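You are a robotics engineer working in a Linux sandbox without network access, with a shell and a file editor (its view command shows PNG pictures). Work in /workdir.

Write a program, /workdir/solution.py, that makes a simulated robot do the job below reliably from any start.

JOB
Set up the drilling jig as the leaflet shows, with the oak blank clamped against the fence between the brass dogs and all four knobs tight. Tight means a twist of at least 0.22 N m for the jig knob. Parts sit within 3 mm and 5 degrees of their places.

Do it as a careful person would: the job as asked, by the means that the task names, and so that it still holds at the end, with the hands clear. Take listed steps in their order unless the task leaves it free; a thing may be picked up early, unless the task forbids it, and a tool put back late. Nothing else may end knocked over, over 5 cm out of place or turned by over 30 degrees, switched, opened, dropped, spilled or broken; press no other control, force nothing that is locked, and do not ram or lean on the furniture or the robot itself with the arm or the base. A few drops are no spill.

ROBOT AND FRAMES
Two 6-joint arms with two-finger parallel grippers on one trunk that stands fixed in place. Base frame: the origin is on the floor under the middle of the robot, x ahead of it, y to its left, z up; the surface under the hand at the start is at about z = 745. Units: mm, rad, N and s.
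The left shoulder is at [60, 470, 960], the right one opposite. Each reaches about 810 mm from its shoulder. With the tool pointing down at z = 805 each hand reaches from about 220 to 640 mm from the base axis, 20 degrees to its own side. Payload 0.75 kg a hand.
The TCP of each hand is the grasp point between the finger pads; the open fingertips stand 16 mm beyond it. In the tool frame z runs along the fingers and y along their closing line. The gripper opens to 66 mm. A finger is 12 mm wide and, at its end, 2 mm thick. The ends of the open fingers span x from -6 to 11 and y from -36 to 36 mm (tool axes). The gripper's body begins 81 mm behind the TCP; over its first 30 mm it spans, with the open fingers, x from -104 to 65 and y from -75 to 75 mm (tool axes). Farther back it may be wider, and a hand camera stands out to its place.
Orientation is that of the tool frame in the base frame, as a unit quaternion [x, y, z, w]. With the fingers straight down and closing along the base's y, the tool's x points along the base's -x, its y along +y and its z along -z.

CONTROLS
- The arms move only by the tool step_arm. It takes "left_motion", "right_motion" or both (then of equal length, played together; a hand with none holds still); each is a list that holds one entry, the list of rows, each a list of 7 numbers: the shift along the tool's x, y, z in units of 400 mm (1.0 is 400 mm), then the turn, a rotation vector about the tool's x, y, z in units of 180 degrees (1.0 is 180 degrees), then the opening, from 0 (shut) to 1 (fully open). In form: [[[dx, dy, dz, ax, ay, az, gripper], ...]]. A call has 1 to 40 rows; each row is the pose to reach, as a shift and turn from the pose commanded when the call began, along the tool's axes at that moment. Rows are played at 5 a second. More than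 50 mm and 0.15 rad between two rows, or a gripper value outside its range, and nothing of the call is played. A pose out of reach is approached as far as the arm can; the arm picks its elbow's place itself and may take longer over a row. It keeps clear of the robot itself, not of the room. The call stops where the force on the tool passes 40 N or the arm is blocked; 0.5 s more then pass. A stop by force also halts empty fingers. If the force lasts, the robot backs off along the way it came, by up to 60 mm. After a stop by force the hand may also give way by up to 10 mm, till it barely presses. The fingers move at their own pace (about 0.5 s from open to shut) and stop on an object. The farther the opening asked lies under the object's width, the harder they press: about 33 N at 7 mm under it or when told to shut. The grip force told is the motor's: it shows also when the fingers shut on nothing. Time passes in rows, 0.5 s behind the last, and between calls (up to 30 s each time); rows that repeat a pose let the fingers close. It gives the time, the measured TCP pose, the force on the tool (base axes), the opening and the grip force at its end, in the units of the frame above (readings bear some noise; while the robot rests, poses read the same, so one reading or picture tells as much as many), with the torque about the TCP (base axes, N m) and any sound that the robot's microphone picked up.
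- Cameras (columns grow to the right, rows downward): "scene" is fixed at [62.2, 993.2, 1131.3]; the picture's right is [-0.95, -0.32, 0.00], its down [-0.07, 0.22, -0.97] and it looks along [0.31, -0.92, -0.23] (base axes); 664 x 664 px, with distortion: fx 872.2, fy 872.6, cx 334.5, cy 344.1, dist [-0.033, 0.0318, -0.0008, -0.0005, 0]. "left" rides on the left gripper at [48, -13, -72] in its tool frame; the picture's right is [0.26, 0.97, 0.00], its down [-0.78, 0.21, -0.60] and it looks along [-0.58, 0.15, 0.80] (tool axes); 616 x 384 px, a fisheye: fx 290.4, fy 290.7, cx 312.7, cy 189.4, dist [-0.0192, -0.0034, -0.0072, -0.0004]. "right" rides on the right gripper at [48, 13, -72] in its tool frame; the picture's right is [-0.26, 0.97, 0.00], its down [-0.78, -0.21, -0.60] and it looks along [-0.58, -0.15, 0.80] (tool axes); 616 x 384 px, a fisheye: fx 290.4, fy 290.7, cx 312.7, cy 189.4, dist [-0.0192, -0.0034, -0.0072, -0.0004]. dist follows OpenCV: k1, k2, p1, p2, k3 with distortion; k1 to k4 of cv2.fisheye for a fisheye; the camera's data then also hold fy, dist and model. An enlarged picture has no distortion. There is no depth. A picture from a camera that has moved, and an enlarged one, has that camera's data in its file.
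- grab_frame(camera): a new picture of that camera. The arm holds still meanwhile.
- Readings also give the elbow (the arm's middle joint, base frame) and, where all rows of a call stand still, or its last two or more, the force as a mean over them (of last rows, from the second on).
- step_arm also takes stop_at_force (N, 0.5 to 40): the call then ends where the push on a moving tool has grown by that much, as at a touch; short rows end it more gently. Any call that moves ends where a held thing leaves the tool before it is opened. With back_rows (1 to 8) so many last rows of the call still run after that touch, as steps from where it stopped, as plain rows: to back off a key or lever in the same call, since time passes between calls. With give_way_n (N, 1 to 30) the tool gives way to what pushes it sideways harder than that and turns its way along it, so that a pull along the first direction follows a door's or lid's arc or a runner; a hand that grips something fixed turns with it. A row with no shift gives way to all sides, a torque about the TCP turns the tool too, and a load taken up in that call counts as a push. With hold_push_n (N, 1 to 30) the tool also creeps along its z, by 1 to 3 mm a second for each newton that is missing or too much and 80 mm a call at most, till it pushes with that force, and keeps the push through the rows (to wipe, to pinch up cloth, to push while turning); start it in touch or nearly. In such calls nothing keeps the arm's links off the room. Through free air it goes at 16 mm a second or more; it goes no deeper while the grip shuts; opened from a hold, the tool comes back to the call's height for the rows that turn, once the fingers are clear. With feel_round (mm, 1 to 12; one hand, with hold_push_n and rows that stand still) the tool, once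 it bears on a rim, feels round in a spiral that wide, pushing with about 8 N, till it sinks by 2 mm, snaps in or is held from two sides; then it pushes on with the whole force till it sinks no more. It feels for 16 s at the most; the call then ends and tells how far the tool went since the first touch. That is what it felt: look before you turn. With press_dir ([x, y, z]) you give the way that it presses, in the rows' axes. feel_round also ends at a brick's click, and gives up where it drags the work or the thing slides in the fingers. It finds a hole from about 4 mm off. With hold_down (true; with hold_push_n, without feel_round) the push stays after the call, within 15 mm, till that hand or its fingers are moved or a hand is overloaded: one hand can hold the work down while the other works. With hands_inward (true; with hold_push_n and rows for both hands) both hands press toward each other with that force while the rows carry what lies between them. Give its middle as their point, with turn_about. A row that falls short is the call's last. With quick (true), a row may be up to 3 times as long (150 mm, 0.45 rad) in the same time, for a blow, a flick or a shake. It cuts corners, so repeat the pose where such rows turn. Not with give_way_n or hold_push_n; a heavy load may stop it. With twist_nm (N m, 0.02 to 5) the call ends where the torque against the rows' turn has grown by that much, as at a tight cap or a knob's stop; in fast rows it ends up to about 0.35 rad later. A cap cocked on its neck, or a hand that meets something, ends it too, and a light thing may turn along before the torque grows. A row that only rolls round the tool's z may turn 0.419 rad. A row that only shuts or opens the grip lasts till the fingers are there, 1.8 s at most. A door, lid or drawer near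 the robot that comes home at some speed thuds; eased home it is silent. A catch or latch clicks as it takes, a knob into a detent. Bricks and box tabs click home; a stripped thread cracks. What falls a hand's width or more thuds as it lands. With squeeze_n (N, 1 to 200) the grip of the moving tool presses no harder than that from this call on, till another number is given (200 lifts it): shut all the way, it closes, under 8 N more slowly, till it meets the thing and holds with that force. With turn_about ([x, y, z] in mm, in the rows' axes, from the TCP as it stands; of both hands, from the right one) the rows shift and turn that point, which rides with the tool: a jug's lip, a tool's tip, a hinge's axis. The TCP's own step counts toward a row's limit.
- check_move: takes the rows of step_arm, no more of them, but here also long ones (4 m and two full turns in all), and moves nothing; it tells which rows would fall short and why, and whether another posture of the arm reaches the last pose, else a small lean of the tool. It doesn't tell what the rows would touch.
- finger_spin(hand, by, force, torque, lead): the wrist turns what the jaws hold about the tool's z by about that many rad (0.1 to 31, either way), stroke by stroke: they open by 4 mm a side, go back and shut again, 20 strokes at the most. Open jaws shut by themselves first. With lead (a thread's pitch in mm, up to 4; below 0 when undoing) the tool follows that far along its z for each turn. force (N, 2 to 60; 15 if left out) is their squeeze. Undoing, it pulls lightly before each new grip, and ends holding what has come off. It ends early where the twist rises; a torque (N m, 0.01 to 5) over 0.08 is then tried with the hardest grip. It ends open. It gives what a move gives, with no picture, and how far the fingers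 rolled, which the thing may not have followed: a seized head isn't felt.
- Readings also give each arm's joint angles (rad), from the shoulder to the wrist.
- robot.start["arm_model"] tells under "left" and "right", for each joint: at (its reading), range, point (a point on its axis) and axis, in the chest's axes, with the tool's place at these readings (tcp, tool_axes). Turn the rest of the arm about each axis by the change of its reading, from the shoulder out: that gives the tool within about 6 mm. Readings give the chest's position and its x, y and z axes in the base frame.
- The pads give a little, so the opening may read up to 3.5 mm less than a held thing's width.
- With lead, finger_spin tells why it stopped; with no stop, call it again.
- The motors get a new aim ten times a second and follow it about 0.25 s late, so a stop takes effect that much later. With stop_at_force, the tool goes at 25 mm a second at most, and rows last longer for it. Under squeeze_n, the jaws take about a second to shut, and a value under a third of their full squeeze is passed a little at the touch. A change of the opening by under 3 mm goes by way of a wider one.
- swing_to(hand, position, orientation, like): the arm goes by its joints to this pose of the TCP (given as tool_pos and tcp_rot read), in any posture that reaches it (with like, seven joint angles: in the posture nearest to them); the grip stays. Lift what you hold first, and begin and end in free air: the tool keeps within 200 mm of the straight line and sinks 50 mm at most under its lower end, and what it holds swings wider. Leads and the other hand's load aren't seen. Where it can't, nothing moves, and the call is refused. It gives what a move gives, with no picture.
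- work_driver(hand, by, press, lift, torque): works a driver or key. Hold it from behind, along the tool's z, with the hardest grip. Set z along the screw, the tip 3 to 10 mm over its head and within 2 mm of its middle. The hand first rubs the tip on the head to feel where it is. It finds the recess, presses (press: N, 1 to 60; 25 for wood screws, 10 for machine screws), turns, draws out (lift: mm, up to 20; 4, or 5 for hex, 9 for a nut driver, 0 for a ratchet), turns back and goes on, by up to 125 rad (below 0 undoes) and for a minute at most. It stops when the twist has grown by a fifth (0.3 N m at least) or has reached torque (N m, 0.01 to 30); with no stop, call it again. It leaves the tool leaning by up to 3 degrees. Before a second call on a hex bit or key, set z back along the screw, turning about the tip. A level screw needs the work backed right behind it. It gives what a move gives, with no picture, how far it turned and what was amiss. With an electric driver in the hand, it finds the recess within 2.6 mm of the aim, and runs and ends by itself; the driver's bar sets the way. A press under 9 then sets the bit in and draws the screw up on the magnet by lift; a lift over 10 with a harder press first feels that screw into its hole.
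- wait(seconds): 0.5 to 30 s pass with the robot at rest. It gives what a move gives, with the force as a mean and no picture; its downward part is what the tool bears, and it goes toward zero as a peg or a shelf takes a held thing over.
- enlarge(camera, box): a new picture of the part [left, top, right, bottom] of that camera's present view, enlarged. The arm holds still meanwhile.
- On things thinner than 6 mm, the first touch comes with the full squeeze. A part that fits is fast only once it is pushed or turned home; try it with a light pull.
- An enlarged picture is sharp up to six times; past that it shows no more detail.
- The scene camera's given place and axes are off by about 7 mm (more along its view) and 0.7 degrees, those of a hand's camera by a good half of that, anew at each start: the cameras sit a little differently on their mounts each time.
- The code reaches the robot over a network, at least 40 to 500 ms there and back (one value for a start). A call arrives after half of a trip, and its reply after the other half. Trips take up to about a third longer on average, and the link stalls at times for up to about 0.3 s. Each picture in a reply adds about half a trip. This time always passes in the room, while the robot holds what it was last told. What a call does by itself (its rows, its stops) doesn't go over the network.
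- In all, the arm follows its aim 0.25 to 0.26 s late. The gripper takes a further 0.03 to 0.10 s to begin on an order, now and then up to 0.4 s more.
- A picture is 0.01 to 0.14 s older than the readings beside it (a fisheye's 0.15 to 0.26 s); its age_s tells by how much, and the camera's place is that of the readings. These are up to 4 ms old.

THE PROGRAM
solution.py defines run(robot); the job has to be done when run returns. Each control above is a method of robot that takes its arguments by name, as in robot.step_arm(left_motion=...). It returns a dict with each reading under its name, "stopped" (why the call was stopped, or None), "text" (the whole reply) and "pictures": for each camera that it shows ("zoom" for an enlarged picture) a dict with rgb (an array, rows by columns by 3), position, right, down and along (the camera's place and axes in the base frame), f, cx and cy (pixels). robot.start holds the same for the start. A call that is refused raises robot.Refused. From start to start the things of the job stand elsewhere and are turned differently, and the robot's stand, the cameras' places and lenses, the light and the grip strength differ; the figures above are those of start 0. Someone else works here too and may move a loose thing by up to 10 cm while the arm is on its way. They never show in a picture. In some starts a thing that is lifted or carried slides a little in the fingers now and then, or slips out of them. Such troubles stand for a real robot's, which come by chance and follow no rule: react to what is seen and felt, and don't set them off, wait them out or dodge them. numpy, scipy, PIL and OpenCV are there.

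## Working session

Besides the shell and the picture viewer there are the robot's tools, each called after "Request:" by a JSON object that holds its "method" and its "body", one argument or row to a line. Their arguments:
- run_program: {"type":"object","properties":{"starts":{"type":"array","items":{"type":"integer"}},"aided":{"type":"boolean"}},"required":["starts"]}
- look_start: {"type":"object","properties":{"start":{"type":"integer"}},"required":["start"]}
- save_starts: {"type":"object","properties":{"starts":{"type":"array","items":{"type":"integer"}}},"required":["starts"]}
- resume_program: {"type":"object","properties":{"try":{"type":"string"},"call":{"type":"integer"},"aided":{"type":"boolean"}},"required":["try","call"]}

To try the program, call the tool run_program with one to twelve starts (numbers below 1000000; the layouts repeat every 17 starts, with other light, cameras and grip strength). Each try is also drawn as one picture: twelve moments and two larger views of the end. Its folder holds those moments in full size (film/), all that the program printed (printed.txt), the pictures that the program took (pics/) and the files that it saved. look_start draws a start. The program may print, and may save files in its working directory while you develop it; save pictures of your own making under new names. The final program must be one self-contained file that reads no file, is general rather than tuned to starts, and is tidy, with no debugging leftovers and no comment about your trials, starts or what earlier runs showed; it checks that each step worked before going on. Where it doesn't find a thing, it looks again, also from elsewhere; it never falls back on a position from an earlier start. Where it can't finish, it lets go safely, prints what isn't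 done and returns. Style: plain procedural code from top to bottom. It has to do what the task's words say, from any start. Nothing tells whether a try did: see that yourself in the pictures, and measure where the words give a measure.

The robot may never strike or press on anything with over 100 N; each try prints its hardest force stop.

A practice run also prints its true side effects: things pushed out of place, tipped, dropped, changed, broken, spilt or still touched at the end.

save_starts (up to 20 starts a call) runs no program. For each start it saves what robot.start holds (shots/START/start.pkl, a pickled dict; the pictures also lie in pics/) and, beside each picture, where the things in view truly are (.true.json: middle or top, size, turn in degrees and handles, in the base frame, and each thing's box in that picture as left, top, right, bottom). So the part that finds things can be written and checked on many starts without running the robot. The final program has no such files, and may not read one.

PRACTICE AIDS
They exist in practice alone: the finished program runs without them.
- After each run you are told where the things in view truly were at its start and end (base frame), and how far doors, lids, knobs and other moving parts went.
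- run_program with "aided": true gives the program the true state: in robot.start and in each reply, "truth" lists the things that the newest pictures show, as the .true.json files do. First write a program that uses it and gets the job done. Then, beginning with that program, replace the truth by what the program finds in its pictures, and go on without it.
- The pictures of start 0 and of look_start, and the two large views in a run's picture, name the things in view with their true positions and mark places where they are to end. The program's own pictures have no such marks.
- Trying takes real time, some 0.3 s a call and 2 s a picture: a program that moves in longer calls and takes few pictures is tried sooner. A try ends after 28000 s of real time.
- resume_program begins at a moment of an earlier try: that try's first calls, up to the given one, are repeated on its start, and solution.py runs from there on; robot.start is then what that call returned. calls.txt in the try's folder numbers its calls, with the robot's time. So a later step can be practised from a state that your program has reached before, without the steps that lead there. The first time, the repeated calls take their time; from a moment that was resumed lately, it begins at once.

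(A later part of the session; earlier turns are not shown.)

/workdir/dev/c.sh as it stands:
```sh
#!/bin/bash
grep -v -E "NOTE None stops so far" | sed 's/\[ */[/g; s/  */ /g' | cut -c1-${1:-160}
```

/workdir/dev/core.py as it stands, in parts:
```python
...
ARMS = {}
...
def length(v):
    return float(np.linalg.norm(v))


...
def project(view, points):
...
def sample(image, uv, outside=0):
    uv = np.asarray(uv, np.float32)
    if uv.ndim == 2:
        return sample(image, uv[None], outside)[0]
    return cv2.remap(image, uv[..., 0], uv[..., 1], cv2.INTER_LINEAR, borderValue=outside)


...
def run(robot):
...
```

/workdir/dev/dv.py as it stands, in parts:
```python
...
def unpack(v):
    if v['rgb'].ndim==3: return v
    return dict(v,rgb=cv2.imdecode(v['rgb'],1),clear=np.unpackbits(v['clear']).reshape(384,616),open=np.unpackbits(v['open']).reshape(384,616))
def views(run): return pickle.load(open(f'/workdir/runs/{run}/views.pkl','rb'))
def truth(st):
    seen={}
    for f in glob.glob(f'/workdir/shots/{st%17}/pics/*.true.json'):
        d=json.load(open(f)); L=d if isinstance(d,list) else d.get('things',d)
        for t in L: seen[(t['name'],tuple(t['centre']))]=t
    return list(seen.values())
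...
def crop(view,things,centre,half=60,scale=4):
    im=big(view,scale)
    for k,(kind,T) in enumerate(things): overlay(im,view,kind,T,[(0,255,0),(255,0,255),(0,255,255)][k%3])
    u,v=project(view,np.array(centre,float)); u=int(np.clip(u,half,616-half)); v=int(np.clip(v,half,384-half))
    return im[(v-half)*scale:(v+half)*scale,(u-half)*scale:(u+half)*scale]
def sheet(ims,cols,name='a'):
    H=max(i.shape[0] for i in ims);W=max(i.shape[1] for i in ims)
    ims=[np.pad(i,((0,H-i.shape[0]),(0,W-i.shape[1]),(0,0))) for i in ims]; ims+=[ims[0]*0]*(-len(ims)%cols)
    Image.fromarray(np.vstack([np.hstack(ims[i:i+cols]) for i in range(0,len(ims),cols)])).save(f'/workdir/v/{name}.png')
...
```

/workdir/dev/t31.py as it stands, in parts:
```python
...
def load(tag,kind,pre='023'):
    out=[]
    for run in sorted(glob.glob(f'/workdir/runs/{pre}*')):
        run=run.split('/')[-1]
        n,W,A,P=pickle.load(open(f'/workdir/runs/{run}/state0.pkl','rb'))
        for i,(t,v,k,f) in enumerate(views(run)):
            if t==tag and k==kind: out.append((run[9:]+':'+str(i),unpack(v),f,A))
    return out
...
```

Request:
{"method": "run_program", "body": {
  "starts": [34,35,36,37,38,39,40,41,42,43,44,45],
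  "aided": true
}}

```text
start 34: the program ran to its end; ended at 1551 s after 870 calls; force stops 0; side effects: none; picture: runs/027_start34/film.png
truly, at the start (base frame, mm): drilling jig plate middle [470.0, -170.0, 796.0], turned -90.0 degrees; square insert middle [450.0, 50.0, 765.0], turned -90.0 degrees; cherry fence middle [320.0, -170.0, 774.0], turned -90.0 degrees; oak blank middle [535.0, -450.0, 765.0], turned -90.0 degrees; brass dog middle [535.0, 40.0, 776.0], turned -90.0 degrees; blue heel post middle [388.0, 193.0, 778.0], turned 73.0 degrees; red clamp arm middle [410.0, -458.0, 763.0], turned 90.0 degrees; brass dog middle [535.0, 100.0, 776.0], turned -90.0 degrees; blue heel post middle [528.0, 165.0, 778.0], turned 71.0 degrees; red clamp arm middle [367.0, -590.0, 752.0], turned -90.0 degrees; wide washer middle [358.0, 40.0, 765.0], turned -90.0 degrees; wide washer middle [358.0, -380.0, 765.0], turned -90.0 degrees; wide washer middle [302.0, 40.0, 765.0], turned -90.0 degrees; wide washer middle [302.0, -380.0, 765.0], turned -90.0 degrees; jig knob middle [315.0, 110.0, 767.0], turned -90.0 degrees; jig knob middle [315.0, -450.0, 767.0], turned -90.0 degrees
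truly, at the end (base frame, mm): drilling jig plate middle [470.0, -170.0, 796.0], turned -90.0 degrees; cherry fence middle [541.0, -170.0, 804.0], turned -90.0 degrees; oak blank middle [502.0, -169.0, 795.0], turned -90.0 degrees; brass dog middle [500.0, -260.0, 788.0], turned -180.0 degrees; blue heel post middle [400.0, -226.0, 790.0], turned 29.0 degrees; red clamp arm middle [447.0, -115.0, 811.0], turned -90.0 degrees; brass dog middle [499.0, -79.0, 788.0], turned -166.0 degrees; blue heel post middle [400.0, -115.0, 790.0], turned 42.0 degrees; red clamp arm middle [447.0, -225.0, 811.0], turned -90.0 degrees; wide washer middle [425.0, 11.0, 757.0], turned -76.0 degrees; wide washer middle [540.0, -290.0, 823.0], turned -99.0 degrees; wide washer middle [540.0, -51.0, 823.0], turned -69.0 degrees; wide washer middle [448.0, -115.0, 819.0], turned -66.0 degrees; jig knob middle [540.0, -50.0, 843.0], turned -160.0 degrees; jig knob middle [448.0, -225.0, 839.0], turned 20.0 degrees; jig knob middle [448.0, -115.0, 839.0], turned 141.0 degrees
The jig is set up.
fails [14] calls 870 real 2029

start 35: the program ran to its end; ended at 1520 s after 829 calls; force stops 0; side effects: none; picture: runs/027_start35/film.png
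truly, at the start (base frame, mm): drilling jig plate middle [520.0, -220.0, 796.0], turned -90.0 degrees; square insert middle [500.0, 0.0, 765.0], turned -90.0 degrees; cherry fence middle [370.0, -220.0, 774.0], turned -90.0 degrees; oak blank middle [600.0, -509.0, 765.0], turned -72.0 degrees; brass dog middle [600.0, -26.0, 776.0], turned -128.0 degrees; blue heel post middle [571.0, 168.0, 778.0], turned -19.0 degrees; red clamp arm middle [510.0, -480.0, 763.0], turned 0.0 degrees; brass dog middle [581.0, 37.0, 776.0], turned -123.0 degrees; blue heel post middle [606.0, 121.0, 778.0], turned -33.0 degrees; red clamp arm middle [454.0, -480.0, 763.0], turned 0.0 degrees; wide washer middle [408.0, -10.0, 765.0], turned -90.0 degrees; wide washer middle [408.0, -430.0, 765.0], turned -90.0 degrees; wide washer middle [352.0, -10.0, 765.0], turned -90.0 degrees; wide washer middle [352.0, -430.0, 765.0], turned -90.0 degrees; jig knob middle [376.0, 59.0, 767.0], turned -86.0 degrees; jig knob middle [365.0, -500.0, 767.0], turned -90.0 degrees
truly, at the end (base frame, mm): drilling jig plate middle [520.0, -220.0, 796.0], turned -90.0 degrees; square insert middle [549.0, -220.0, 777.0], turned -90.0 degrees; cherry fence middle [591.0, -220.0, 804.0], turned -90.0 degrees; oak blank middle [552.0, -218.0, 795.0], turned 90.0 degrees; brass dog middle [551.0, -129.0, 788.0], turned -124.0 degrees; blue heel post middle [451.0, -164.0, 790.0], turned -78.0 degrees; red clamp arm middle [498.0, -275.0, 811.0], turned -90.0 degrees; brass dog middle [549.0, -310.0, 788.0], turned 147.0 degrees; blue heel post middle [451.0, -274.0, 790.0], turned -94.0 degrees; red clamp arm middle [498.0, -164.0, 811.0], turned -90.0 degrees; wide washer middle [534.0, -48.0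, 757.0], turned 72.0 degrees; wide washer middle [490.0, -402.0, 757.0], turned -95.0 degrees; wide washer middle [591.0, -100.0, 823.0], turned -84.0 degrees; wide washer middle [590.0, -339.0, 823.0], turned -99.0 degrees; jig knob middle [591.0, -100.0, 843.0], turned -100.0 degrees; jig knob middle [498.0, -275.0, 839.0], turned -175.0 degrees
The jig is set up.
fails [13, 14] calls 829 real 1973

start 36: the program ran to its end; ended at 1341 s after 782 calls; force stops 0; side effects: none; picture: runs/027_start36/film.png
truly, at the start (base frame, mm): drilling jig plate middle [470.0, -120.0, 796.0], turned -90.0 degrees; square insert middle [463.0, 84.0, 765.0], turned -178.0 degrees; cherry fence middle [320.0, -120.0, 774.0], turned -90.0 degrees; oak blank middle [535.0, -400.0, 765.0], turned -90.0 degrees; brass dog middle [535.0, 73.0, 776.0], turned 150.0 degrees; blue heel post middle [575.0, 135.0, 778.0], turned 145.0 degrees; red clamp arm middle [460.0, -380.0, 763.0], turned 0.0 degrees; brass dog middle [515.0, 161.0, 776.0], turned -80.0 degrees; blue heel post middle [353.0, 303.0, 767.0], turned -13.0 degrees; red clamp arm middle [404.0, -380.0, 763.0], turned 0.0 degrees; wide washer middle [358.0, 90.0, 765.0], turned -90.0 degrees; wide washer middle [358.0, -330.0, 765.0], turned -90.0 degrees; wide washer middle [302.0, 90.0, 765.0], turned -90.0 degrees; wide washer middle [302.0, -330.0, 765.0], turned -90.0 degrees; jig knob middle [315.0, 160.0, 767.0], turned -90.0 degrees; jig knob middle [307.0, -382.0, 767.0], turned -39.0 degrees
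truly, at the end (base frame, mm): drilling jig plate middle [469.0, -120.0, 796.0], turned -90.0 degrees; cherry fence middle [540.0, -121.0, 804.0], turned -90.0 degrees; oak blank middle [500.0, -119.0, 795.0], turned -91.0 degrees; brass dog middle [499.0, -210.0, 788.0], turned 45.0 degrees; blue heel post middle [400.0, -65.0, 790.0], turned 130.0 degrees; red clamp arm middle [448.0, -175.0, 811.0], turned -90.0 degrees; brass dog middle [500.0, -29.0, 788.0], turned -135.0 degrees; blue heel post middle [399.0, -175.0, 790.0], turned -69.0 degrees; red clamp arm middle [447.0, -65.0, 811.0], turned -89.0 degrees; wide washer middle [390.0, 75.0, 757.0], turned -83.0 degrees; wide washer middle [540.0, -240.0, 823.0], turned -81.0 degrees; wide washer middle [540.0, 0.0, 823.0], turned -68.0 degrees; wide washer middle [447.0, -65.0, 819.0], turned -113.0 degrees; jig knob middle [539.0, 0.0, 843.0], turned -161.0 degrees; jig knob middle [447.0, -175.0, 839.0], turned -160.0 degrees; jig knob middle [447.0, -65.0, 839.0], turned -11.0 degrees
The jig is set up.
fails [14] calls 782 real 1717

start 37: the program ran to its end; ended at 1851 s after 951 calls; force stops 0; side effects: none; picture: runs/027_start37/film.png
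truly, at the start (base frame, mm): drilling jig plate middle [470.0, -170.0, 796.0], turned -90.0 degrees; square insert middle [437.0, 27.0, 765.0], turned -88.0 degrees; cherry fence middle [320.0, -170.0, 774.0], turned -90.0 degrees; oak blank middle [535.0, -450.0, 765.0], turned -90.0 degrees; brass dog middle [535.0, 40.0, 776.0], turned -90.0 degrees; blue heel post middle [528.0, 168.0, 778.0], turned -110.0 degrees; red clamp arm middle [385.0, -593.0, 759.0], turned 64.0 degrees; brass dog middle [535.0, 100.0, 776.0], turned -90.0 degrees; blue heel post middle [226.0, 6.0, 753.0], turned -85.0 degrees; red clamp arm middle [636.0, -443.0, 758.0], turned 103.0 degrees; wide washer middle [358.0, 40.0, 765.0], turned -90.0 degrees; wide washer middle [358.0, -380.0, 765.0], turned -90.0 degrees; wide washer middle [302.0, 40.0, 765.0], turned -90.0 degrees; wide washer middle [302.0, -380.0, 765.0], turned -90.0 degrees; jig knob middle [315.0, 110.0, 767.0], turned -90.0 degrees; jig knob middle [315.0, -450.0, 767.0], turned -90.0 degrees
truly, at the end (base frame, mm): drilling jig plate middle [470.0, -170.0, 796.0], turned -90.0 degrees; cherry fence middle [541.0, -169.0, 804.0], turned -90.0 degrees; oak blank middle [502.0, -168.0, 795.0], turned -90.0 degrees; brass dog middle [500.0, -260.0, 788.0], turned -38.0 degrees; blue heel post middle [401.0, -115.0, 790.0], turned -50.0 degrees; red clamp arm middle [448.0, -114.0, 811.0], turned -90.0 degrees; blue heel post middle [400.0, -225.0, 790.0], turned 86.0 degrees; red clamp arm middle [448.0, -225.0, 811.0], turned -90.0 degrees; wide washer middle [395.0, -363.0, 767.0], turned -140.0 degrees; wide washer middle [541.0, -50.0, 823.0], turned -67.0 degrees; wide washer middle [540.0, -290.0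, 823.0], turned -97.0 degrees; jig knob middle [540.0, -50.0, 843.0], turned -160.0 degrees; jig knob middle [467.0, -373.0, 767.0], turned -81.0 degrees; jig knob middle [311.0, 171.0, 767.0], turned -137.0 degrees; jig knob middle [540.0, -290.0, 843.0], turned -54.0 degrees; drilling jig kit board middle [420.0, -170.0, 754.0], turned -90.0 degrees
Stopped at the left clamp knob: dev abort. Not done: left clamp knob, right clamp knob.
fails [13, 14, 15] calls 951 real 2425

start 38: the program ran to its end; ended at 1653 s after 858 calls; force stops 0; side effects: none; picture: runs/027_start38/film.png
truly, at the start (base frame, mm): drilling jig plate middle [520.0, -70.0, 796.0], turned -90.0 degrees; square insert middle [484.0, 150.0, 765.0], turned 22.0 degrees; cherry fence middle [370.0, -70.0, 774.0], turned -90.0 degrees; oak blank middle [585.0, -350.0, 765.0], turned -90.0 degrees; brass dog middle [585.0, 140.0, 776.0], turned -90.0 degrees; blue heel post middle [429.0, 264.0, 778.0], turned -99.0 degrees; red clamp arm middle [660.0, -403.0, 757.0], turned 9.0 degrees; brass dog middle [585.0, 200.0, 776.0], turned -90.0 degrees; blue heel post middle [287.0, 40.0, 767.0], turned -150.0 degrees; red clamp arm middle [412.0, -494.0, 752.0], turned -81.0 degrees; wide washer middle [408.0, 140.0, 765.0], turned -90.0 degrees; wide washer middle [408.0, -280.0, 765.0], turned -90.0 degrees; wide washer middle [352.0, 140.0, 765.0], turned -90.0 degrees; wide washer middle [352.0, -280.0, 765.0], turned -90.0 degrees; jig knob middle [365.0, 210.0, 767.0], turned -90.0 degrees; jig knob middle [365.0, -350.0, 767.0], turned -90.0 degrees
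truly, at the end (base frame, mm): drilling jig plate middle [519.0, -70.0, 796.0], turned -90.0 degrees; square insert middle [549.0, -70.0, 777.0], turned 90.0 degrees; cherry fence middle [590.0, -70.0, 804.0], turned -90.0 degrees; oak blank middle [550.0, -70.0, 795.0], turned -90.0 degrees; brass dog middle [550.0, -161.0, 788.0], turned 169.0 degrees; blue heel post middle [450.0, -126.0, 790.0], turned -4.0 degrees; red clamp arm middle [498.0, -125.0, 811.0], turned -90.0 degrees; brass dog middle [548.0, 20.0, 788.0], turned -74.0 degrees; blue heel post middle [449.0, -16.0, 790.0], turned -167.0 degrees; red clamp arm middle [498.0, -16.0, 811.0], turned -90.0 degrees; wide washer middle [498.0, -16.0, 819.0], turned -68.0 degrees; wide washer middle [471.0, 10.0, 787.0], turned 170.0 degrees; wide washer middle [590.0, -190.0, 823.0], turned -83.0 degrees; jig knob middle [588.0, 50.0, 835.0], turned 69.0 degrees; jig knob middle [497.0, -16.0, 839.0], turned -160.0 degrees; jig knob middle [498.0, -126.0, 839.0], turned -100.0 degrees
The jig is set up.
fails [14] calls 858 real 2205

start 39: the program ran to its end; ended at 1176 s after 701 calls; force stops 0; side effects: none; picture: runs/027_start39/film.png
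truly, at the start (base frame, mm): drilling jig plate middle [470.0, -70.0, 796.0], turned -90.0 degrees; square insert middle [448.0, 133.0, 765.0], turned -84.0 degrees; cherry fence middle [320.0, -70.0, 774.0], turned -90.0 degrees; oak blank middle [535.0, -350.0, 765.0], turned -90.0 degrees; brass dog middle [535.0, 140.0, 776.0], turned -90.0 degrees; blue heel post middle [384.0, 328.0, 778.0], turned -39.0 degrees; red clamp arm middle [460.0, -330.0, 763.0], turned 0.0 degrees; brass dog middle [535.0, 200.0, 776.0], turned -90.0 degrees; blue heel post middle [585.0, 183.0, 778.0], turned 73.0 degrees; red clamp arm middle [392.0, -411.0, 763.0], turned 179.0 degrees; wide washer middle [358.0, 140.0, 765.0], turned -90.0 degrees; wide washer middle [358.0, -280.0, 765.0], turned -90.0 degrees; wide washer middle [302.0, 140.0, 765.0], turned -90.0 degrees; wide washer middle [302.0, -280.0, 765.0], turned -90.0 degrees; jig knob middle [299.0, 205.0, 767.0], turned -40.0 degrees; jig knob middle [315.0, -350.0, 767.0], turned -90.0 degrees
truly, at the end (base frame, mm): drilling jig plate middle [470.0, -70.0, 796.0], turned -90.0 degrees; square insert middle [499.0, -70.0, 777.0], turned -180.0 degrees; cherry fence middle [541.0, -69.0, 804.0], turned -90.0 degrees; oak blank middle [501.0, -68.0, 795.0], turned -91.0 degrees; brass dog middle [500.0, 21.0, 788.0], turned -57.0 degrees; blue heel post middle [400.0, -125.0, 790.0], turned 51.0 degrees; red clamp arm middle [447.0, -15.0, 811.0], turned -90.0 degrees; brass dog middle [499.0, -161.0, 788.0], turned 165.0 degrees; blue heel post middle [400.0, -14.0, 790.0], turned 88.0 degrees; red clamp arm middle [448.0, -125.0, 811.0], turned -90.0 degrees; wide washer middle [541.0, 50.0, 823.0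], turned -112.0 degrees; wide washer middle [540.0, -190.0, 823.0], turned -81.0 degrees; wide washer middle [448.0, -124.0, 819.0], turned 67.0 degrees; jig knob middle [540.0, 50.0, 843.0], turned 64.0 degrees; jig knob middle [448.0, -125.0, 839.0], turned 140.0 degrees; jig knob middle [449.0, -15.0, 831.0], turned 50.0 degrees
The jig is set up.
fails [] calls 701 real 1554

start 40: the program ran to its end; ended at 1403 s after 774 calls; force stops 0; side effects: none; picture: runs/027_start40/film.png
truly, at the start (base frame, mm): drilling jig plate middle [520.0, -170.0, 796.0], turned -90.0 degrees; square insert middle [529.0, 34.0, 765.0], turned 75.0 degrees; cherry fence middle [370.0, -170.0, 774.0], turned -90.0 degrees; oak blank middle [585.0, -450.0, 765.0], turned -90.0 degrees; brass dog middle [602.0, 53.0, 776.0], turned -179.0 degrees; blue heel post middle [480.0, 171.0, 778.0], turned 140.0 degrees; red clamp arm middle [501.0, -589.0, 760.0], turned -124.0 degrees; brass dog middle [585.0, 100.0, 776.0], turned -90.0 degrees; blue heel post middle [586.0, 200.0, 778.0], turned 114.0 degrees; red clamp arm middle [483.0, -474.0, 763.0], turned -42.0 degrees; wide washer middle [408.0, 40.0, 765.0], turned -90.0 degrees; wide washer middle [408.0, -380.0, 765.0], turned -90.0 degrees; wide washer middle [352.0, 40.0, 765.0], turned -90.0 degrees; wide washer middle [352.0, -380.0, 765.0], turned -90.0 degrees; jig knob middle [365.0, 110.0, 767.0], turned -90.0 degrees; jig knob middle [365.0, -450.0, 767.0], turned -90.0 degrees
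truly, at the end (base frame, mm): drilling jig plate middle [520.0, -170.0, 796.0], turned -90.0 degrees; cherry fence middle [590.0, -171.0, 804.0], turned -90.0 degrees; oak blank middle [551.0, -169.0, 795.0], turned -90.0 degrees; brass dog middle [550.0, -260.0, 788.0], turned 92.0 degrees; blue heel post middle [449.0, -225.0, 790.0], turned 80.0 degrees; red clamp arm middle [497.0, -225.0, 811.0], turned -90.0 degrees; brass dog middle [550.0, -80.0, 788.0], turned -161.0 degrees; blue heel post middle [450.0, -115.0, 790.0], turned 84.0 degrees; red clamp arm middle [498.0, -115.0, 811.0], turned -91.0 degrees; wide washer middle [591.0, -51.0, 823.0], turned -68.0 degrees; wide washer middle [580.0, -342.0, 757.0], turned 102.0 degrees; wide washer middle [498.0, -115.0, 819.0], turned -66.0 degrees; wide washer middle [589.0, -290.0, 823.0], turned -99.0 degrees; jig knob middle [590.0, -50.0, 843.0], turned -161.0 degrees; jig knob middle [590.0, -290.0, 843.0], turned -114.0 degrees; jig knob middle [497.0, -225.0, 839.0], turned 5.0 degrees
The jig is set up.
fails [14] calls 774 real 1789

start 41: the program ran to its end; ended at 1189 s after 671 calls; force stops 0; side effects: none; picture: runs/027_start41/film.png
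truly, at the start (base frame, mm): drilling jig plate middle [470.0, -170.0, 796.0], turned -90.0 degrees; square insert middle [450.0, 50.0, 765.0], turned -90.0 degrees; cherry fence middle [322.0, -184.0, 774.0], turned 83.0 degrees; oak blank middle [535.0, -450.0, 765.0], turned -90.0 degrees; brass dog middle [545.0, 45.0, 776.0], turned 134.0 degrees; blue heel post middle [502.0, 67.0, 778.0], turned 132.0 degrees; red clamp arm middle [438.0, -429.0, 763.0], turned -26.0 degrees; brass dog middle [535.0, 100.0, 776.0], turned -90.0 degrees; blue heel post middle [501.0, 168.0, 778.0], turned -124.0 degrees; red clamp arm middle [369.0, -587.0, 757.0], turned 2.0 degrees; wide washer middle [358.0, 40.0, 765.0], turned -90.0 degrees; wide washer middle [358.0, -380.0, 765.0], turned -90.0 degrees; wide washer middle [302.0, 40.0, 765.0], turned -90.0 degrees; wide washer middle [302.0, -380.0, 765.0], turned -90.0 degrees; jig knob middle [315.0, 110.0, 767.0], turned -90.0 degrees; jig knob middle [315.0, -450.0, 767.0], turned -90.0 degrees
truly, at the end (base frame, mm): drilling jig plate middle [470.0, -170.0, 796.0], turned -90.0 degrees; cherry fence middle [541.0, -170.0, 804.0], turned 90.0 degrees; oak blank middle [502.0, -169.0, 795.0], turned 90.0 degrees; brass dog middle [500.0, -260.0, 788.0], turned 39.0 degrees; blue heel post middle [400.0, -115.0, 790.0], turned 118.0 degrees; red clamp arm middle [447.0, -115.0, 811.0], turned -90.0 degrees; brass dog middle [501.0, -79.0, 788.0], turned -146.0 degrees; blue heel post middle [399.0, -225.0, 790.0], turned 176.0 degrees; red clamp arm middle [447.0, -225.0, 811.0], turned -90.0 degrees; wide washer middle [506.0, 35.0, 757.0], turned -78.0 degrees; wide washer middle [540.0, -290.0, 823.0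], turned -98.0 degrees; wide washer middle [541.0, -50.0, 823.0], turned -84.0 degrees; wide washer middle [448.0, -115.0, 819.0], turned -67.0 degrees; jig knob middle [514.0, -348.0, 767.0], turned -13.0 degrees; jig knob middle [448.0, -115.0, 839.0], turned -160.0 degrees; jig knob middle [540.0, -290.0, 843.0], turned -69.0 degrees
The jig is set up.
fails [14, 16] calls 671 real 1493

start 42: the program ran to its end; ended at 1291 s after 718 calls; force stops 0; side effects: none; picture: runs/027_start42/film.png
truly, at the start (base frame, mm): drilling jig plate middle [520.0, -220.0, 796.0], turned -90.0 degrees; square insert middle [305.0, -79.0, 765.0], turned 12.0 degrees; cherry fence middle [370.0, -220.0, 774.0], turned -90.0 degrees; oak blank middle [585.0, -500.0, 765.0], turned -90.0 degrees; brass dog middle [585.0, -10.0, 776.0], turned -90.0 degrees; blue heel post middle [477.0, 70.0, 778.0], turned -33.0 degrees; red clamp arm middle [479.0, -448.0, 763.0], turned 12.0 degrees; brass dog middle [579.0, 68.0, 776.0], turned 58.0 degrees; blue heel post middle [630.0, 66.0, 778.0], turned 75.0 degrees; red clamp arm middle [412.0, -638.0, 759.0], turned 74.0 degrees; wide washer middle [408.0, -10.0, 765.0], turned -90.0 degrees; wide washer middle [408.0, -430.0, 765.0], turned -90.0 degrees; wide washer middle [352.0, -10.0, 765.0], turned -90.0 degrees; wide washer middle [352.0, -430.0, 765.0], turned -90.0 degrees; jig knob middle [365.0, 60.0, 767.0], turned -90.0 degrees; jig knob middle [365.0, -500.0, 767.0], turned -90.0 degrees
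truly, at the end (base frame, mm): drilling jig plate middle [520.0, -220.0, 796.0], turned -90.0 degrees; square insert middle [549.0, -220.0, 777.0], turned 0.0 degrees; cherry fence middle [590.0, -221.0, 804.0], turned -90.0 degrees; oak blank middle [551.0, -214.0, 795.0], turned 90.0 degrees; brass dog middle [587.0, -5.0, 776.0], turned -103.0 degrees; blue heel post middle [450.0, -165.0, 790.0], turned -46.0 degrees; red clamp arm middle [497.0, -165.0, 811.0], turned -90.0 degrees; brass dog middle [551.0, -311.0, 788.0], turned -16.0 degrees; blue heel post middle [450.0, -275.0, 790.0], turned 15.0 degrees; red clamp arm middle [499.0, -275.0, 811.0], turned -90.0 degrees; wide washer middle [460.0, -145.0, 787.0], turned 18.0 degrees; wide washer middle [590.0, -340.0, 823.0], turned -89.0 degrees; wide washer middle [591.0, -100.0, 823.0], turned -82.0 degrees; wide washer middle [520.0, -383.0, 757.0], turned -90.0 degrees; jig knob middle [531.0, -100.0, 797.0], turned -54.0 degrees; jig knob middle [590.0, -340.0, 843.0], turned -70.0 degrees
Stopped at the left clamp washer: dev abort. Not done: left clamp washer, right clamp washer, left clamp knob, right clamp knob.
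fails [6, 8, 13] calls 718 real 1628

start 43: the program ran to its end; ended at 1510 s after 790 calls; force stops 0; side effects: none; picture: runs/027_start43/film.png
truly, at the start (base frame, mm): drilling jig plate middle [470.0, -170.0, 796.0], turned -90.0 degrees; square insert middle [481.0, 61.0, 765.0], turned -110.0 degrees; cherry fence middle [320.0, -170.0, 774.0], turned -90.0 degrees; oak blank middle [535.0, -450.0, 765.0], turned -90.0 degrees; brass dog middle [535.0, 40.0, 776.0], turned -90.0 degrees; blue heel post middle [277.0, -11.0, 778.0], turned -139.0 degrees; red clamp arm middle [454.0, -548.0, 763.0], turned -179.0 degrees; brass dog middle [535.0, 100.0, 776.0], turned -90.0 degrees; blue heel post middle [482.0, 2.0, 778.0], turned -18.0 degrees; red clamp arm middle [404.0, -430.0, 763.0], turned 0.0 degrees; wide washer middle [358.0, 40.0, 765.0], turned -90.0 degrees; wide washer middle [358.0, -380.0, 765.0], turned -90.0 degrees; wide washer middle [302.0, 40.0, 765.0], turned -90.0 degrees; wide washer middle [302.0, -380.0, 765.0], turned -90.0 degrees; jig knob middle [333.0, 120.0, 767.0], turned 160.0 degrees; jig knob middle [344.0, -435.0, 767.0], turned 102.0 degrees
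truly, at the end (base frame, mm): drilling jig plate middle [470.0, -171.0, 796.0], turned -90.0 degrees; square insert middle [499.0, -171.0, 777.0], turned 180.0 degrees; cherry fence middle [541.0, -172.0, 804.0], turned -91.0 degrees; oak blank middle [502.0, -170.0, 795.0], turned 89.0 degrees; brass dog middle [499.0, -261.0, 788.0], turned -28.0 degrees; blue heel post middle [401.0, -116.0, 790.0], turned -169.0 degrees; red clamp arm middle [448.0, -226.0, 808.0], turned -90.0 degrees; brass dog middle [501.0, -80.0, 788.0], turned -147.0 degrees; blue heel post middle [455.0, -4.0, 764.0], turned -77.0 degrees; red clamp arm middle [449.0, -116.0, 811.0], turned -91.0 degrees; wide washer middle [447.0, -225.0, 816.0], turned 52.0 degrees; wide washer middle [449.0, -116.0, 819.0], turned -67.0 degrees; wide washer middle [541.0, -52.0, 823.0], turned -45.0 degrees; wide washer middle [540.0, -291.0, 823.0], turned -92.0 degrees; jig knob middle [503.0, -2.0, 771.0], turned -176.0 degrees; jig knob middle [540.0, -291.0, 843.0], turned 110.0 degrees
The jig is set up.
fails [10, 16] calls 790 real 1994

start 44: the program ran to its end; ended at 1425 s after 905 calls; force stops 0; side effects: none; picture: runs/027_start44/film.png
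truly, at the start (base frame, mm): drilling jig plate middle [520.0, -170.0, 796.0], turned -90.0 degrees; square insert middle [500.0, 50.0, 765.0], turned -90.0 degrees; cherry fence middle [370.0, -170.0, 774.0], turned -90.0 degrees; oak blank middle [576.0, -466.0, 765.0], turned 174.0 degrees; brass dog middle [585.0, 40.0, 776.0], turned -90.0 degrees; blue heel post middle [309.0, -110.0, 778.0], turned -130.0 degrees; red clamp arm middle [485.0, -538.0, 763.0], turned 81.0 degrees; brass dog middle [585.0, 100.0, 776.0], turned -90.0 degrees; blue heel post middle [547.0, 12.0, 778.0], turned 166.0 degrees; red clamp arm middle [573.0, -360.0, 763.0], turned 94.0 degrees; wide washer middle [408.0, 40.0, 765.0], turned -90.0 degrees; wide washer middle [408.0, -380.0, 765.0], turned -90.0 degrees; wide washer middle [352.0, 40.0, 765.0], turned -90.0 degrees; wide washer middle [352.0, -380.0, 765.0], turned -90.0 degrees; jig knob middle [349.0, 104.0, 767.0], turned 48.0 degrees; jig knob middle [345.0, -455.0, 767.0], turned -97.0 degrees
truly, at the end (base frame, mm): drilling jig plate middle [520.0, -170.0, 796.0], turned -90.0 degrees; cherry fence middle [591.0, -171.0, 804.0], turned 90.0 degrees; oak blank middle [552.0, -169.0, 795.0], turned -90.0 degrees; brass dog middle [549.0, -261.0, 788.0], turned -164.0 degrees; blue heel post middle [450.0, -115.0, 790.0], turned -103.0 degrees; red clamp arm middle [498.0, -225.0, 811.0], turned -90.0 degrees; brass dog middle [550.0, -79.0, 788.0], turned -165.0 degrees; blue heel post middle [450.0, -226.0, 790.0], turned 47.0 degrees; red clamp arm middle [498.0, -115.0, 811.0], turned -89.0 degrees; wide washer middle [590.0, -50.0, 823.0], turned -81.0 degrees; wide washer middle [497.0, -116.0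, 819.0], turned -66.0 degrees; wide washer middle [495.0, -171.0, 787.0], turned -77.0 degrees; wide washer middle [590.0, -290.0, 823.0], turned -97.0 degrees; jig knob middle [590.0, -50.0, 843.0], turned 21.0 degrees; jig knob middle [498.0, -225.0, 839.0], turned 65.0 degrees; jig knob middle [498.0, -115.0, 839.0], turned -40.0 degrees
The jig is set up.
fails [14] calls 905 real 2007

start 45: the program ran to its end; ended at 1155 s after 692 calls; force stops 0; side effects: none; picture: runs/027_start45/film.png
truly, at the start (base frame, mm): drilling jig plate middle [520.0, -320.0, 796.0], turned -90.0 degrees; square insert middle [309.0, -270.0, 765.0], turned -113.0 degrees; cherry fence middle [370.0, -320.0, 774.0], turned -90.0 degrees; oak blank middle [585.0, -600.0, 765.0], turned -90.0 degrees; brass dog middle [585.0, -110.0, 776.0], turned -90.0 degrees; blue heel post middle [628.0, -107.0, 778.0], turned -107.0 degrees; red clamp arm middle [508.0, -661.0, 763.0], turned -176.0 degrees; brass dog middle [585.0, -50.0, 776.0], turned -90.0 degrees; blue heel post middle [453.0, 43.0, 778.0], turned 95.0 degrees; red clamp arm middle [447.0, -719.0, 763.0], turned 2.0 degrees; wide washer middle [408.0, -110.0, 765.0], turned -90.0 degrees; wide washer middle [408.0, -530.0, 765.0], turned -90.0 degrees; wide washer middle [352.0, -110.0, 765.0], turned -90.0 degrees; wide washer middle [352.0, -530.0, 765.0], turned -90.0 degrees; jig knob middle [365.0, -40.0, 767.0], turned -90.0 degrees; jig knob middle [365.0, -600.0, 767.0], turned -90.0 degrees
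truly, at the end (base frame, mm): drilling jig plate middle [520.0, -320.0, 796.0], turned -90.0 degrees; square insert middle [548.0, -320.0, 777.0], turned -90.0 degrees; cherry fence middle [590.0, -321.0, 804.0], turned -90.0 degrees; oak blank middle [550.0, -320.0, 795.0], turned 90.0 degrees; brass dog middle [549.0, -230.0, 788.0], turned -75.0 degrees; blue heel post middle [450.0, -266.0, 790.0], turned -97.0 degrees; red clamp arm middle [498.0, -265.0, 811.0], turned -90.0 degrees; brass dog middle [550.0, -410.0, 788.0], turned -150.0 degrees; blue heel post middle [450.0, -375.0, 790.0], turned 50.0 degrees; red clamp arm middle [498.0, -375.0, 811.0], turned -90.0 degrees; wide washer middle [497.0, -265.0, 819.0], turned -81.0 degrees; wide washer middle [590.0, -440.0, 823.0], turned -89.0 degrees; wide washer middle [589.0, -200.0, 823.0], turned -81.0 degrees; wide washer middle [546.0, -473.0, 767.0], turned 2.0 degrees; jig knob middle [590.0, -200.0, 843.0], turned -115.0 degrees; jig knob middle [590.0, -440.0, 843.0], turned -70.0 degrees
The jig is set up.
fails [14] calls 692 real 1518
```

```bash
cd /workdir/runs; grep -h -E "^LOOKED washer" 027_*/out.txt | awk '{print $3}' | sort | uniq -c; for s in 34 35; do grep -E "DROPPED washer" -A13 027_start$s/out.txt | grep -v -E "found .* score 0.[0-4]" | ../dev/c.sh 130 | head -24; done
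```

```text
      5 False
     24 True
DROPPED washer [501.7 -22.4 839.1] in plate [26.9 144.8 83.1]
 found washer [441.5 8.5 756.5] tilt 8 score 0.86
LOOKED washer True last [501.8 -22. 876.1] calls 6 20s truth [([437.0, 6.0, 757.0], 0)]
== washer [70. 120. 66.] right cost 2.7 call 311 582.7
pick washer right tilt 21 [306.2 41.3 764.1] [0.7 0.1 -1. ] match 0.82 seen 1.00 fill 0.94
 miss [-0.3 -1.2 0.8] [-0.4 -2.8 0.6] width 21.1
 regrip? 0.59 23 -> 0.77 30 [0.7 0.8 -0.6 2.9 0.5 0.2]
 grip [-1.5 -0.4 0.3 -3.9 -1.8 1.3] match 0.77 good 30
 plate [0.2 0. -0.3 0. -0. 0.1] match 0.92 good 80 [0.3 0.2 0.4]
 dab 0 aim [0. 0. 0.] poised [0.5 0.5 0.6 0.4 0.2] landed [0.5 0.9 -1.4 0.6 0.4 0.2] F 5.1
 stirred [1.9 0.8 -3.3 0.8 0.6 -0.2] F 1.3
 sink [2.8 0.8 1.6 0.1 -0.2 0.1] F [6.0, 5.0, -0.4]
 plate [0.1 0.3 -0.3 -0. 0. -0. ] match 0.95 good 61 [0.3 0.3 0.5]
 home [0.6 -0.6 0.5 0. 0.7 -0. ] match 0.80 good 33 fill 1.00
--
DROPPED washer [373.1 -354.9 821.9] in plate [-105.3 -186.6 65.9]
 found washer [316. -377.7 763.9] tilt 0 score 0.99
LOOKED washer True last [376.3 -354. 864.8] calls 4 6s truth [([437.0, 6.0, 757.0], 0), ([308.0, -379.0, 765.0], 0)]
== washer [70. -120. 66.] right cost 1.0 call 352 651.8
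pick washer right tilt 1 [365.9 -378.6 764. ] [0.6 0.2 -0.9] match 0.96 seen 1.00 fill 1.00
 miss [-0.9 -0.1 -0.4] [0.2 -0.2 0.1] width 21.3
 grip [-0.1 0. 0.6 0.5 -0.4 -0. ] match 0.84 good 32
 plate [-0.6 -0.4 -0. 0.1 -0.1 0. ] match 0.98 good 215 [0.1 0.1 0.1]
 dab 0 aim [0. 0. 0.] poised [0.1 -0.3 -0.2 -0.1 0.1] landed [0.6 -0.2 -2. -0.2 -0.2 -0. ] F 1.5
DROPPED washer [574.1 -96.4 847. ] in plate [52.6 130.8 91. ]
 found washer [537.4 -54.7 756.2] tilt 4 score 0.80
LOOKED washer True last [572.6 -96.8 882.6] calls 4 9s truth [([534.0, -48.0, 757.0], 180)]
== washer [70. 120. 66.] right cost 2.7 call 179 337.0
pick washer right tilt 22 [355.2 -13.1 764.7] [0.6 0.1 -1. ] match 0.85 seen 1.00 fill 0.96
 miss [0.5 -0. -0.8] [0.7 -0.8 -0.8] width 21.2
 regrip? 0.44 17 -> 0.54 22 [6. 2.5 -5. 0.2 -0.2 0. ]
 grip [-1.5 0.4 -0.2 -0.5 -0.6 0.2] match 0.44 good 17
 plate [0.5 -0.1 -0.5 0.1 -0.1 0.1] match 0.94 good 122 [0.2 0.1 0.2]
 dab 0 aim [0. 0. 0.] poised [-0.8 -0.3 0.7 0.4 0. ] landed [0.7 -1. -3.8 0.7 0. -0. ] F 2.1
 sink [0.5 -1.2 0.7 0.2 -0.2 0.1] F [-3.8, -3.5, 1.1]
 plate [0.1 -0.2 -0.3 0. -0.1 -0. ] match 0.99 good 123 [0.2 0.1 0.3]
 home [0.1 0.3 0.3 -0.2 1.2 0. ] match 0.87 good 34 fill 1.00
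== washer [70. -120. 66.] right cost 1.0 call 204 380.5
--
DROPPED washer [534.1 -383.8 842.1] in plate [16.9 -156.9 86.1]
 found washer [485.8 -407.7 754.6] tilt 7 score 0.94
LOOKED washer True last [535.8 -384.2 882.7] calls 4 8s truth [([534.0, -48.0, 757.0], 180), ([490.0, -402.0, 757.0], 0)]
== washer [70. -120. 66.] right cost 1.0 call 218 404.6
pick washer right tilt 1 [347.3 -433. 763.2] [0.5 -0.2 -0.1] match 0.90 seen 1.00 fill 1.00
 miss [-0.8 0.3 -0.4] [-2. 0.3 -0.5] width 21.8
 grip [-1.7 1. 0.1 -0.2 0.2 0. ] match 0.82 good 33
 plate [-0.5 0.3 -0.3 0.2 -0. -0. ] match 0.98 good 212 [0.1 0.1 0.1]
 dab 0 aim [0. 0. 0.] poised [0.2 0.4 -0.1 -0.2 0.1] landed [0.1 0.1 -5.5 -0.2 0. 0.1] F 0.7
```

```bash
cd /workdir/runs; for s in 34 35 36 37 38 40 41 42 44 45; do echo "--$s"; grep -E "STEP FAILED.*washer" -B4 027_start$s/out.txt | grep -v -E "found .* score 0.[0-4]|  plate|  home|  sink" | ../dev/c.sh 110 | head -5; done; echo; grep -h -A6 "^== washer" 027_start39/out.txt | grep -E "^==|^pick|miss" | ../dev/c.sh 110
```

```text
--34
 pushed left tilt 20 by 20.0 [-11.7 13.8 -1.6] [6.4, -6.0, 0.0]
 found washer [430.6 12.6 753.7] tilt 4 score 0.91
LOOKED washer True last [427.4 22.7 756.5] calls 5 14s truth [([425.0, 11.0, 757.0], 0)]
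nudge washer inf []
STEP FAILED 14 washer GaveUp('it is not to be seen, or no hand can take it to its place')
--35
nudge washer inf []
nudge washer inf []
STEP FAILED 13 washer GaveUp('it is not to be seen, or no hand can take it to its place')
nudge washer inf []
nudge washer inf []
--36
nudge washer inf []
STEP FAILED 14 washer GaveUp('it is not to be seen, or no hand can take it to its place')
--37
LOOKED washer False last False calls 50 177s truth [([514.0, -51.0, 787.0], 0), ([395.0, -363.0, 767.0], 90)]
nudge washer inf []
STEP FAILED 13 washer GaveUp('it is not to be seen, or no hand can take it to its place')
--
LOOKED washer False last False calls 50 139s truth [([514.0, -51.0, 787.0], 0), ([395.0, -363.0, 767.0], 90)]
--38
nudge washer inf [array([1., 0., 0.]), 787.0, 20]
STEP FAILED 14 washer GaveUp('it is not to be seen, or no hand can take it to its place')
--40
nudge washer inf []
STEP FAILED 14 washer GaveUp('it is not to be seen, or no hand can take it to its place')
--41
nudge washer inf []
STEP FAILED 14 washer GaveUp('it is not to be seen, or no hand can take it to its place')
--42
 found washer [460.8 -141.2 784.9] tilt 3 score 0.81
LOOKED washer True last [499.5 -160.3 822.5] calls 4 9s truth [([460.0, -145.0, 787.0], 180), ([520.0, -383.0,
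nudge washer inf []
nudge washer inf []
STEP FAILED 13 washer GaveUp('it is not to be seen, or no hand can take it to its place')
--44
 found washer [509.2 -169. 785.4] tilt 0 score 0.87
LOOKED washer True last [511.6 -223.1 822.5] calls 4 11s truth [([498.0, -116.0, 819.0], 0), ([496.0, -171.0, 
nudge washer inf []
STEP FAILED 14 washer GaveUp('it is not to be seen, or no hand can take it to its place')
--45
LOOKED washer False last False calls 49 135s truth [([545.0, -473.0, 767.0], 90)]
STEP FAILED 14 washer GaveUp('it is not to be seen, or no hand can take it to its place')

== washer [70. 120. 66.] left cost 2.7 call 159 269.2
pick washer left tilt 22 [361.7 138.2 763.8] [0.8 -0.1 -0.5] match 0.87 seen 1.00 fill 0.96
 miss [-0.6 0.2 0.2] [-0.5 -0.3 0.3] width 22.0
== washer [70. -120. 66.] right cost 1.1 call 186 310.7
pick washer right tilt 0 [303.9 -281.8 763.9] [0.5 0. -0.4] match 0.92 seen 1.00 fill 1.00
 miss [-0.8 -1.2 0.4] [-1.7 -2. 0.4] width 21.4
== washer [70. -120. 66.] right cost 1.0 call 202 335.5
pick washer right tilt 0 [360.6 -281.6 764.2] [-0.3 -0. -0.5] match 0.92 seen 1.00 fill 1.00
 miss [-0. -0.2 0.5] [-0.4 -0.1 0.4] width 21.4
== washer [-22. 55. 62.] left cost 2.2 call 537 880.5
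pick washer left tilt 15 [305.9 138.2 764.1] [0.5 -0.1 -0.5] match 0.91 seen 1.00 fill 0.97
 miss [0.3 0.5 0.6] [0.6 0.5 0.7] width 22.1
== washer [-22. 55. 62.] right cost 1.6 call 554 912.2
pick washer right tilt 10 [352.6 46.6 761. ] [-0.2 -2. -0.1] match 0.59 seen 1.00 fill 0.98
 miss [0.4 0.7 1.3] [-0.3 0.9 -0.5] width 0.3
== washer [-22. 55. 62.] right cost 1.6 call 573 958.7
pick washer right tilt 8 [312. -279.4 764.2] [0.3 -0. -0.9] match 0.92 seen 1.00 fill 1.00
 miss [-0.8 -0.4 0.5] [-0.5 -0.4 0.3] width 22.6
== washer [-22. -55. 62.] right cost 7.6 call 591 989.8
pick washer right tilt 15 [352.3 52.9 756.1] [0.3 -0.3 -0.5] match 0.83 seen 1.00 fill 0.97
 miss [-0.1 -1.1 -0.5] [-0.3 -1.3 0.8] width 21.3
```

```bash
cd /workdir/dev; cat > t46.py <<'EOF'
from dv import *
import sys
def show(run,name,at,n=4,half=36):
    N,W,A,P=pickle.load(open(f'/workdir/runs/{run}/state0.pkl','rb')); ARMS.clear(); ARMS.update(A)
    tp=np.array([t for t in truth(int(run.split('start')[1])) if 'plate' in t['name']][0]['centre']); c=np.array(at)+np.r_[W['plate']['pose'][:2,3]-tp[:2],0]
    V=[unpack(v) for t,v,k,f in views(run) if t=='search' and any(name in x['name'] and length(np.array(x['centre'])-at)<6 for x in v.get('truth',[]))]
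    V=[v for v in V if sample(v['open'],project(v,c[None]))[0]>0]
    V=V[:2]+sorted(V[2:],key=lambda v:length(v['camera'][:3,3]-c))[:n-2]; print(run,len(V))
    return [np.ascontiguousarray(crop(v,[],c,half,3)) for v in (V*n)[:n]]
if __name__=='__main__': sheet(show('027_start37','washer',[514,-51,787],5)+show('027_start37','washer',[395,-363,767],5)+show('027_start45','washer',[545,-473,767],5),5)
EOF
python t46.py; cd ../runs; grep -h -E "^LOOKED (knob|dog|post|arm|blank|fence|insert)" 027_*/out.txt | sed 's/last.*calls//; s/\.0//g' | cut -c8-110 | sort | uniq | head -60
```

```text
027_start37 5
027_start37 5
027_start45 5
arm True  4 10s truth [([513, -241, 798], 90), ([573, -360, 763], 0)]
arm True  4 12s truth [([523, -236, 809], 26), ([573, -360, 763], 0)]
arm True  4 14s truth [([521, -196, 793], 0)]
arm True  4 6s truth [([440, -498, 763], 0)]
arm True  4 6s truth [([483, -428, 763], 0)]
arm True  4 8s truth [([459, -92, 811], 0)]
arm True  4 8s truth [([495, -363, 793], 0)]
arm True  4 8s truth [([513, -478, 763], 0)]
arm True  4 9s truth [([459, -549, 763], 0)]
arm True  4 9s truth [([496, -359, 793], 0)]
arm True  4 9s truth [([521, -411, 763], 0)]
arm True  5 15s truth [([414, -303, 768], 5)]
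dog True  4 7s truth [([552, 63, 765], 90)]
dog True  4 8s truth [([488, -232, 806], 0)]
dog True  4 8s truth [([546, -298, 806], 0)]
dog True  4 9s truth [([588, 129, 776], 0)]
dog True  5 10s truth [([557, 57, 766], 90)]
dog True  5 11s truth []
dog True  5 12s truth []
dog True  5 13s truth []
dog True  5 9s truth []
dog True  6 17s truth [([341, 7, 776], 0)]
fence True  4 10s truth [([317, -172, 774], 0)]
fence True  4 11s truth [([570, -310, 804], 0)]
fence True  4 12s truth [([283, -186, 774], 0)]
fence True  4 7s truth [([326, -90, 774], 0)]
fence True  4 8s truth [([326, -93, 774], 0)]
fence True  4 9s truth [([327, -84, 774], 0)]
insert True  4 10s truth [([523, 105, 765], 0)]
insert True  4 5s truth [([461, -42, 795], 0)]
insert True  4 7s truth [([403, -59, 795], 0)]
insert True  4 9s truth []
insert True  6 11s truth [([447, 44, 765], 0)]
knob True  12 35s truth [([590, -50, 843], 0), ([458, -387, 767], 0)]
knob True  14 53s truth [([503, -2, 771], 55)]
knob True  4 10s truth [([426, -406, 767], 0)]
knob True  4 10s truth [([451, -343, 767], 0)]
knob True  4 10s truth [([475, -373, 767], 0)]
knob True  4 12s truth [([524, -255, 767], 0)]
knob True  4 12s truth []
knob True  4 13s truth []
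knob True  4 14s truth [([492, -279, 767], 0)]
knob True  4 15s truth [([462, -305, 774], 90)]
knob True  4 15s truth [([531, -100, 797], 180)]
knob True  4 15s truth [([532, -434, 771], 55)]
knob True  4 15s truth [([535, -434, 773], 66)]
knob True  4 18s truth [([468, -216, 797], 180)]
knob True  4 18s truth [([514, -348, 767], 180)]
knob True  4 18s truth []
knob True  4 20s truth [([590, -50, 843], 0), ([458, -387, 767], 0)]
knob True  4 6s truth [([364, -42, 767], 0)]
knob True  4 6s truth [([448, -490, 767], 0)]
knob True  4 6s truth [([503, -2, 771], 55)]
knob True  4 8s truth []
knob True  4 9s truth [([467, -373, 767], 0)]
knob True  4 9s truth [([492, -279, 767], 0)]
knob True  5 13s truth [([315, 108, 767], 0)]
knob True  5 15s truth []
knob True  5 17s truth []
knob True  5 18s truth []
```

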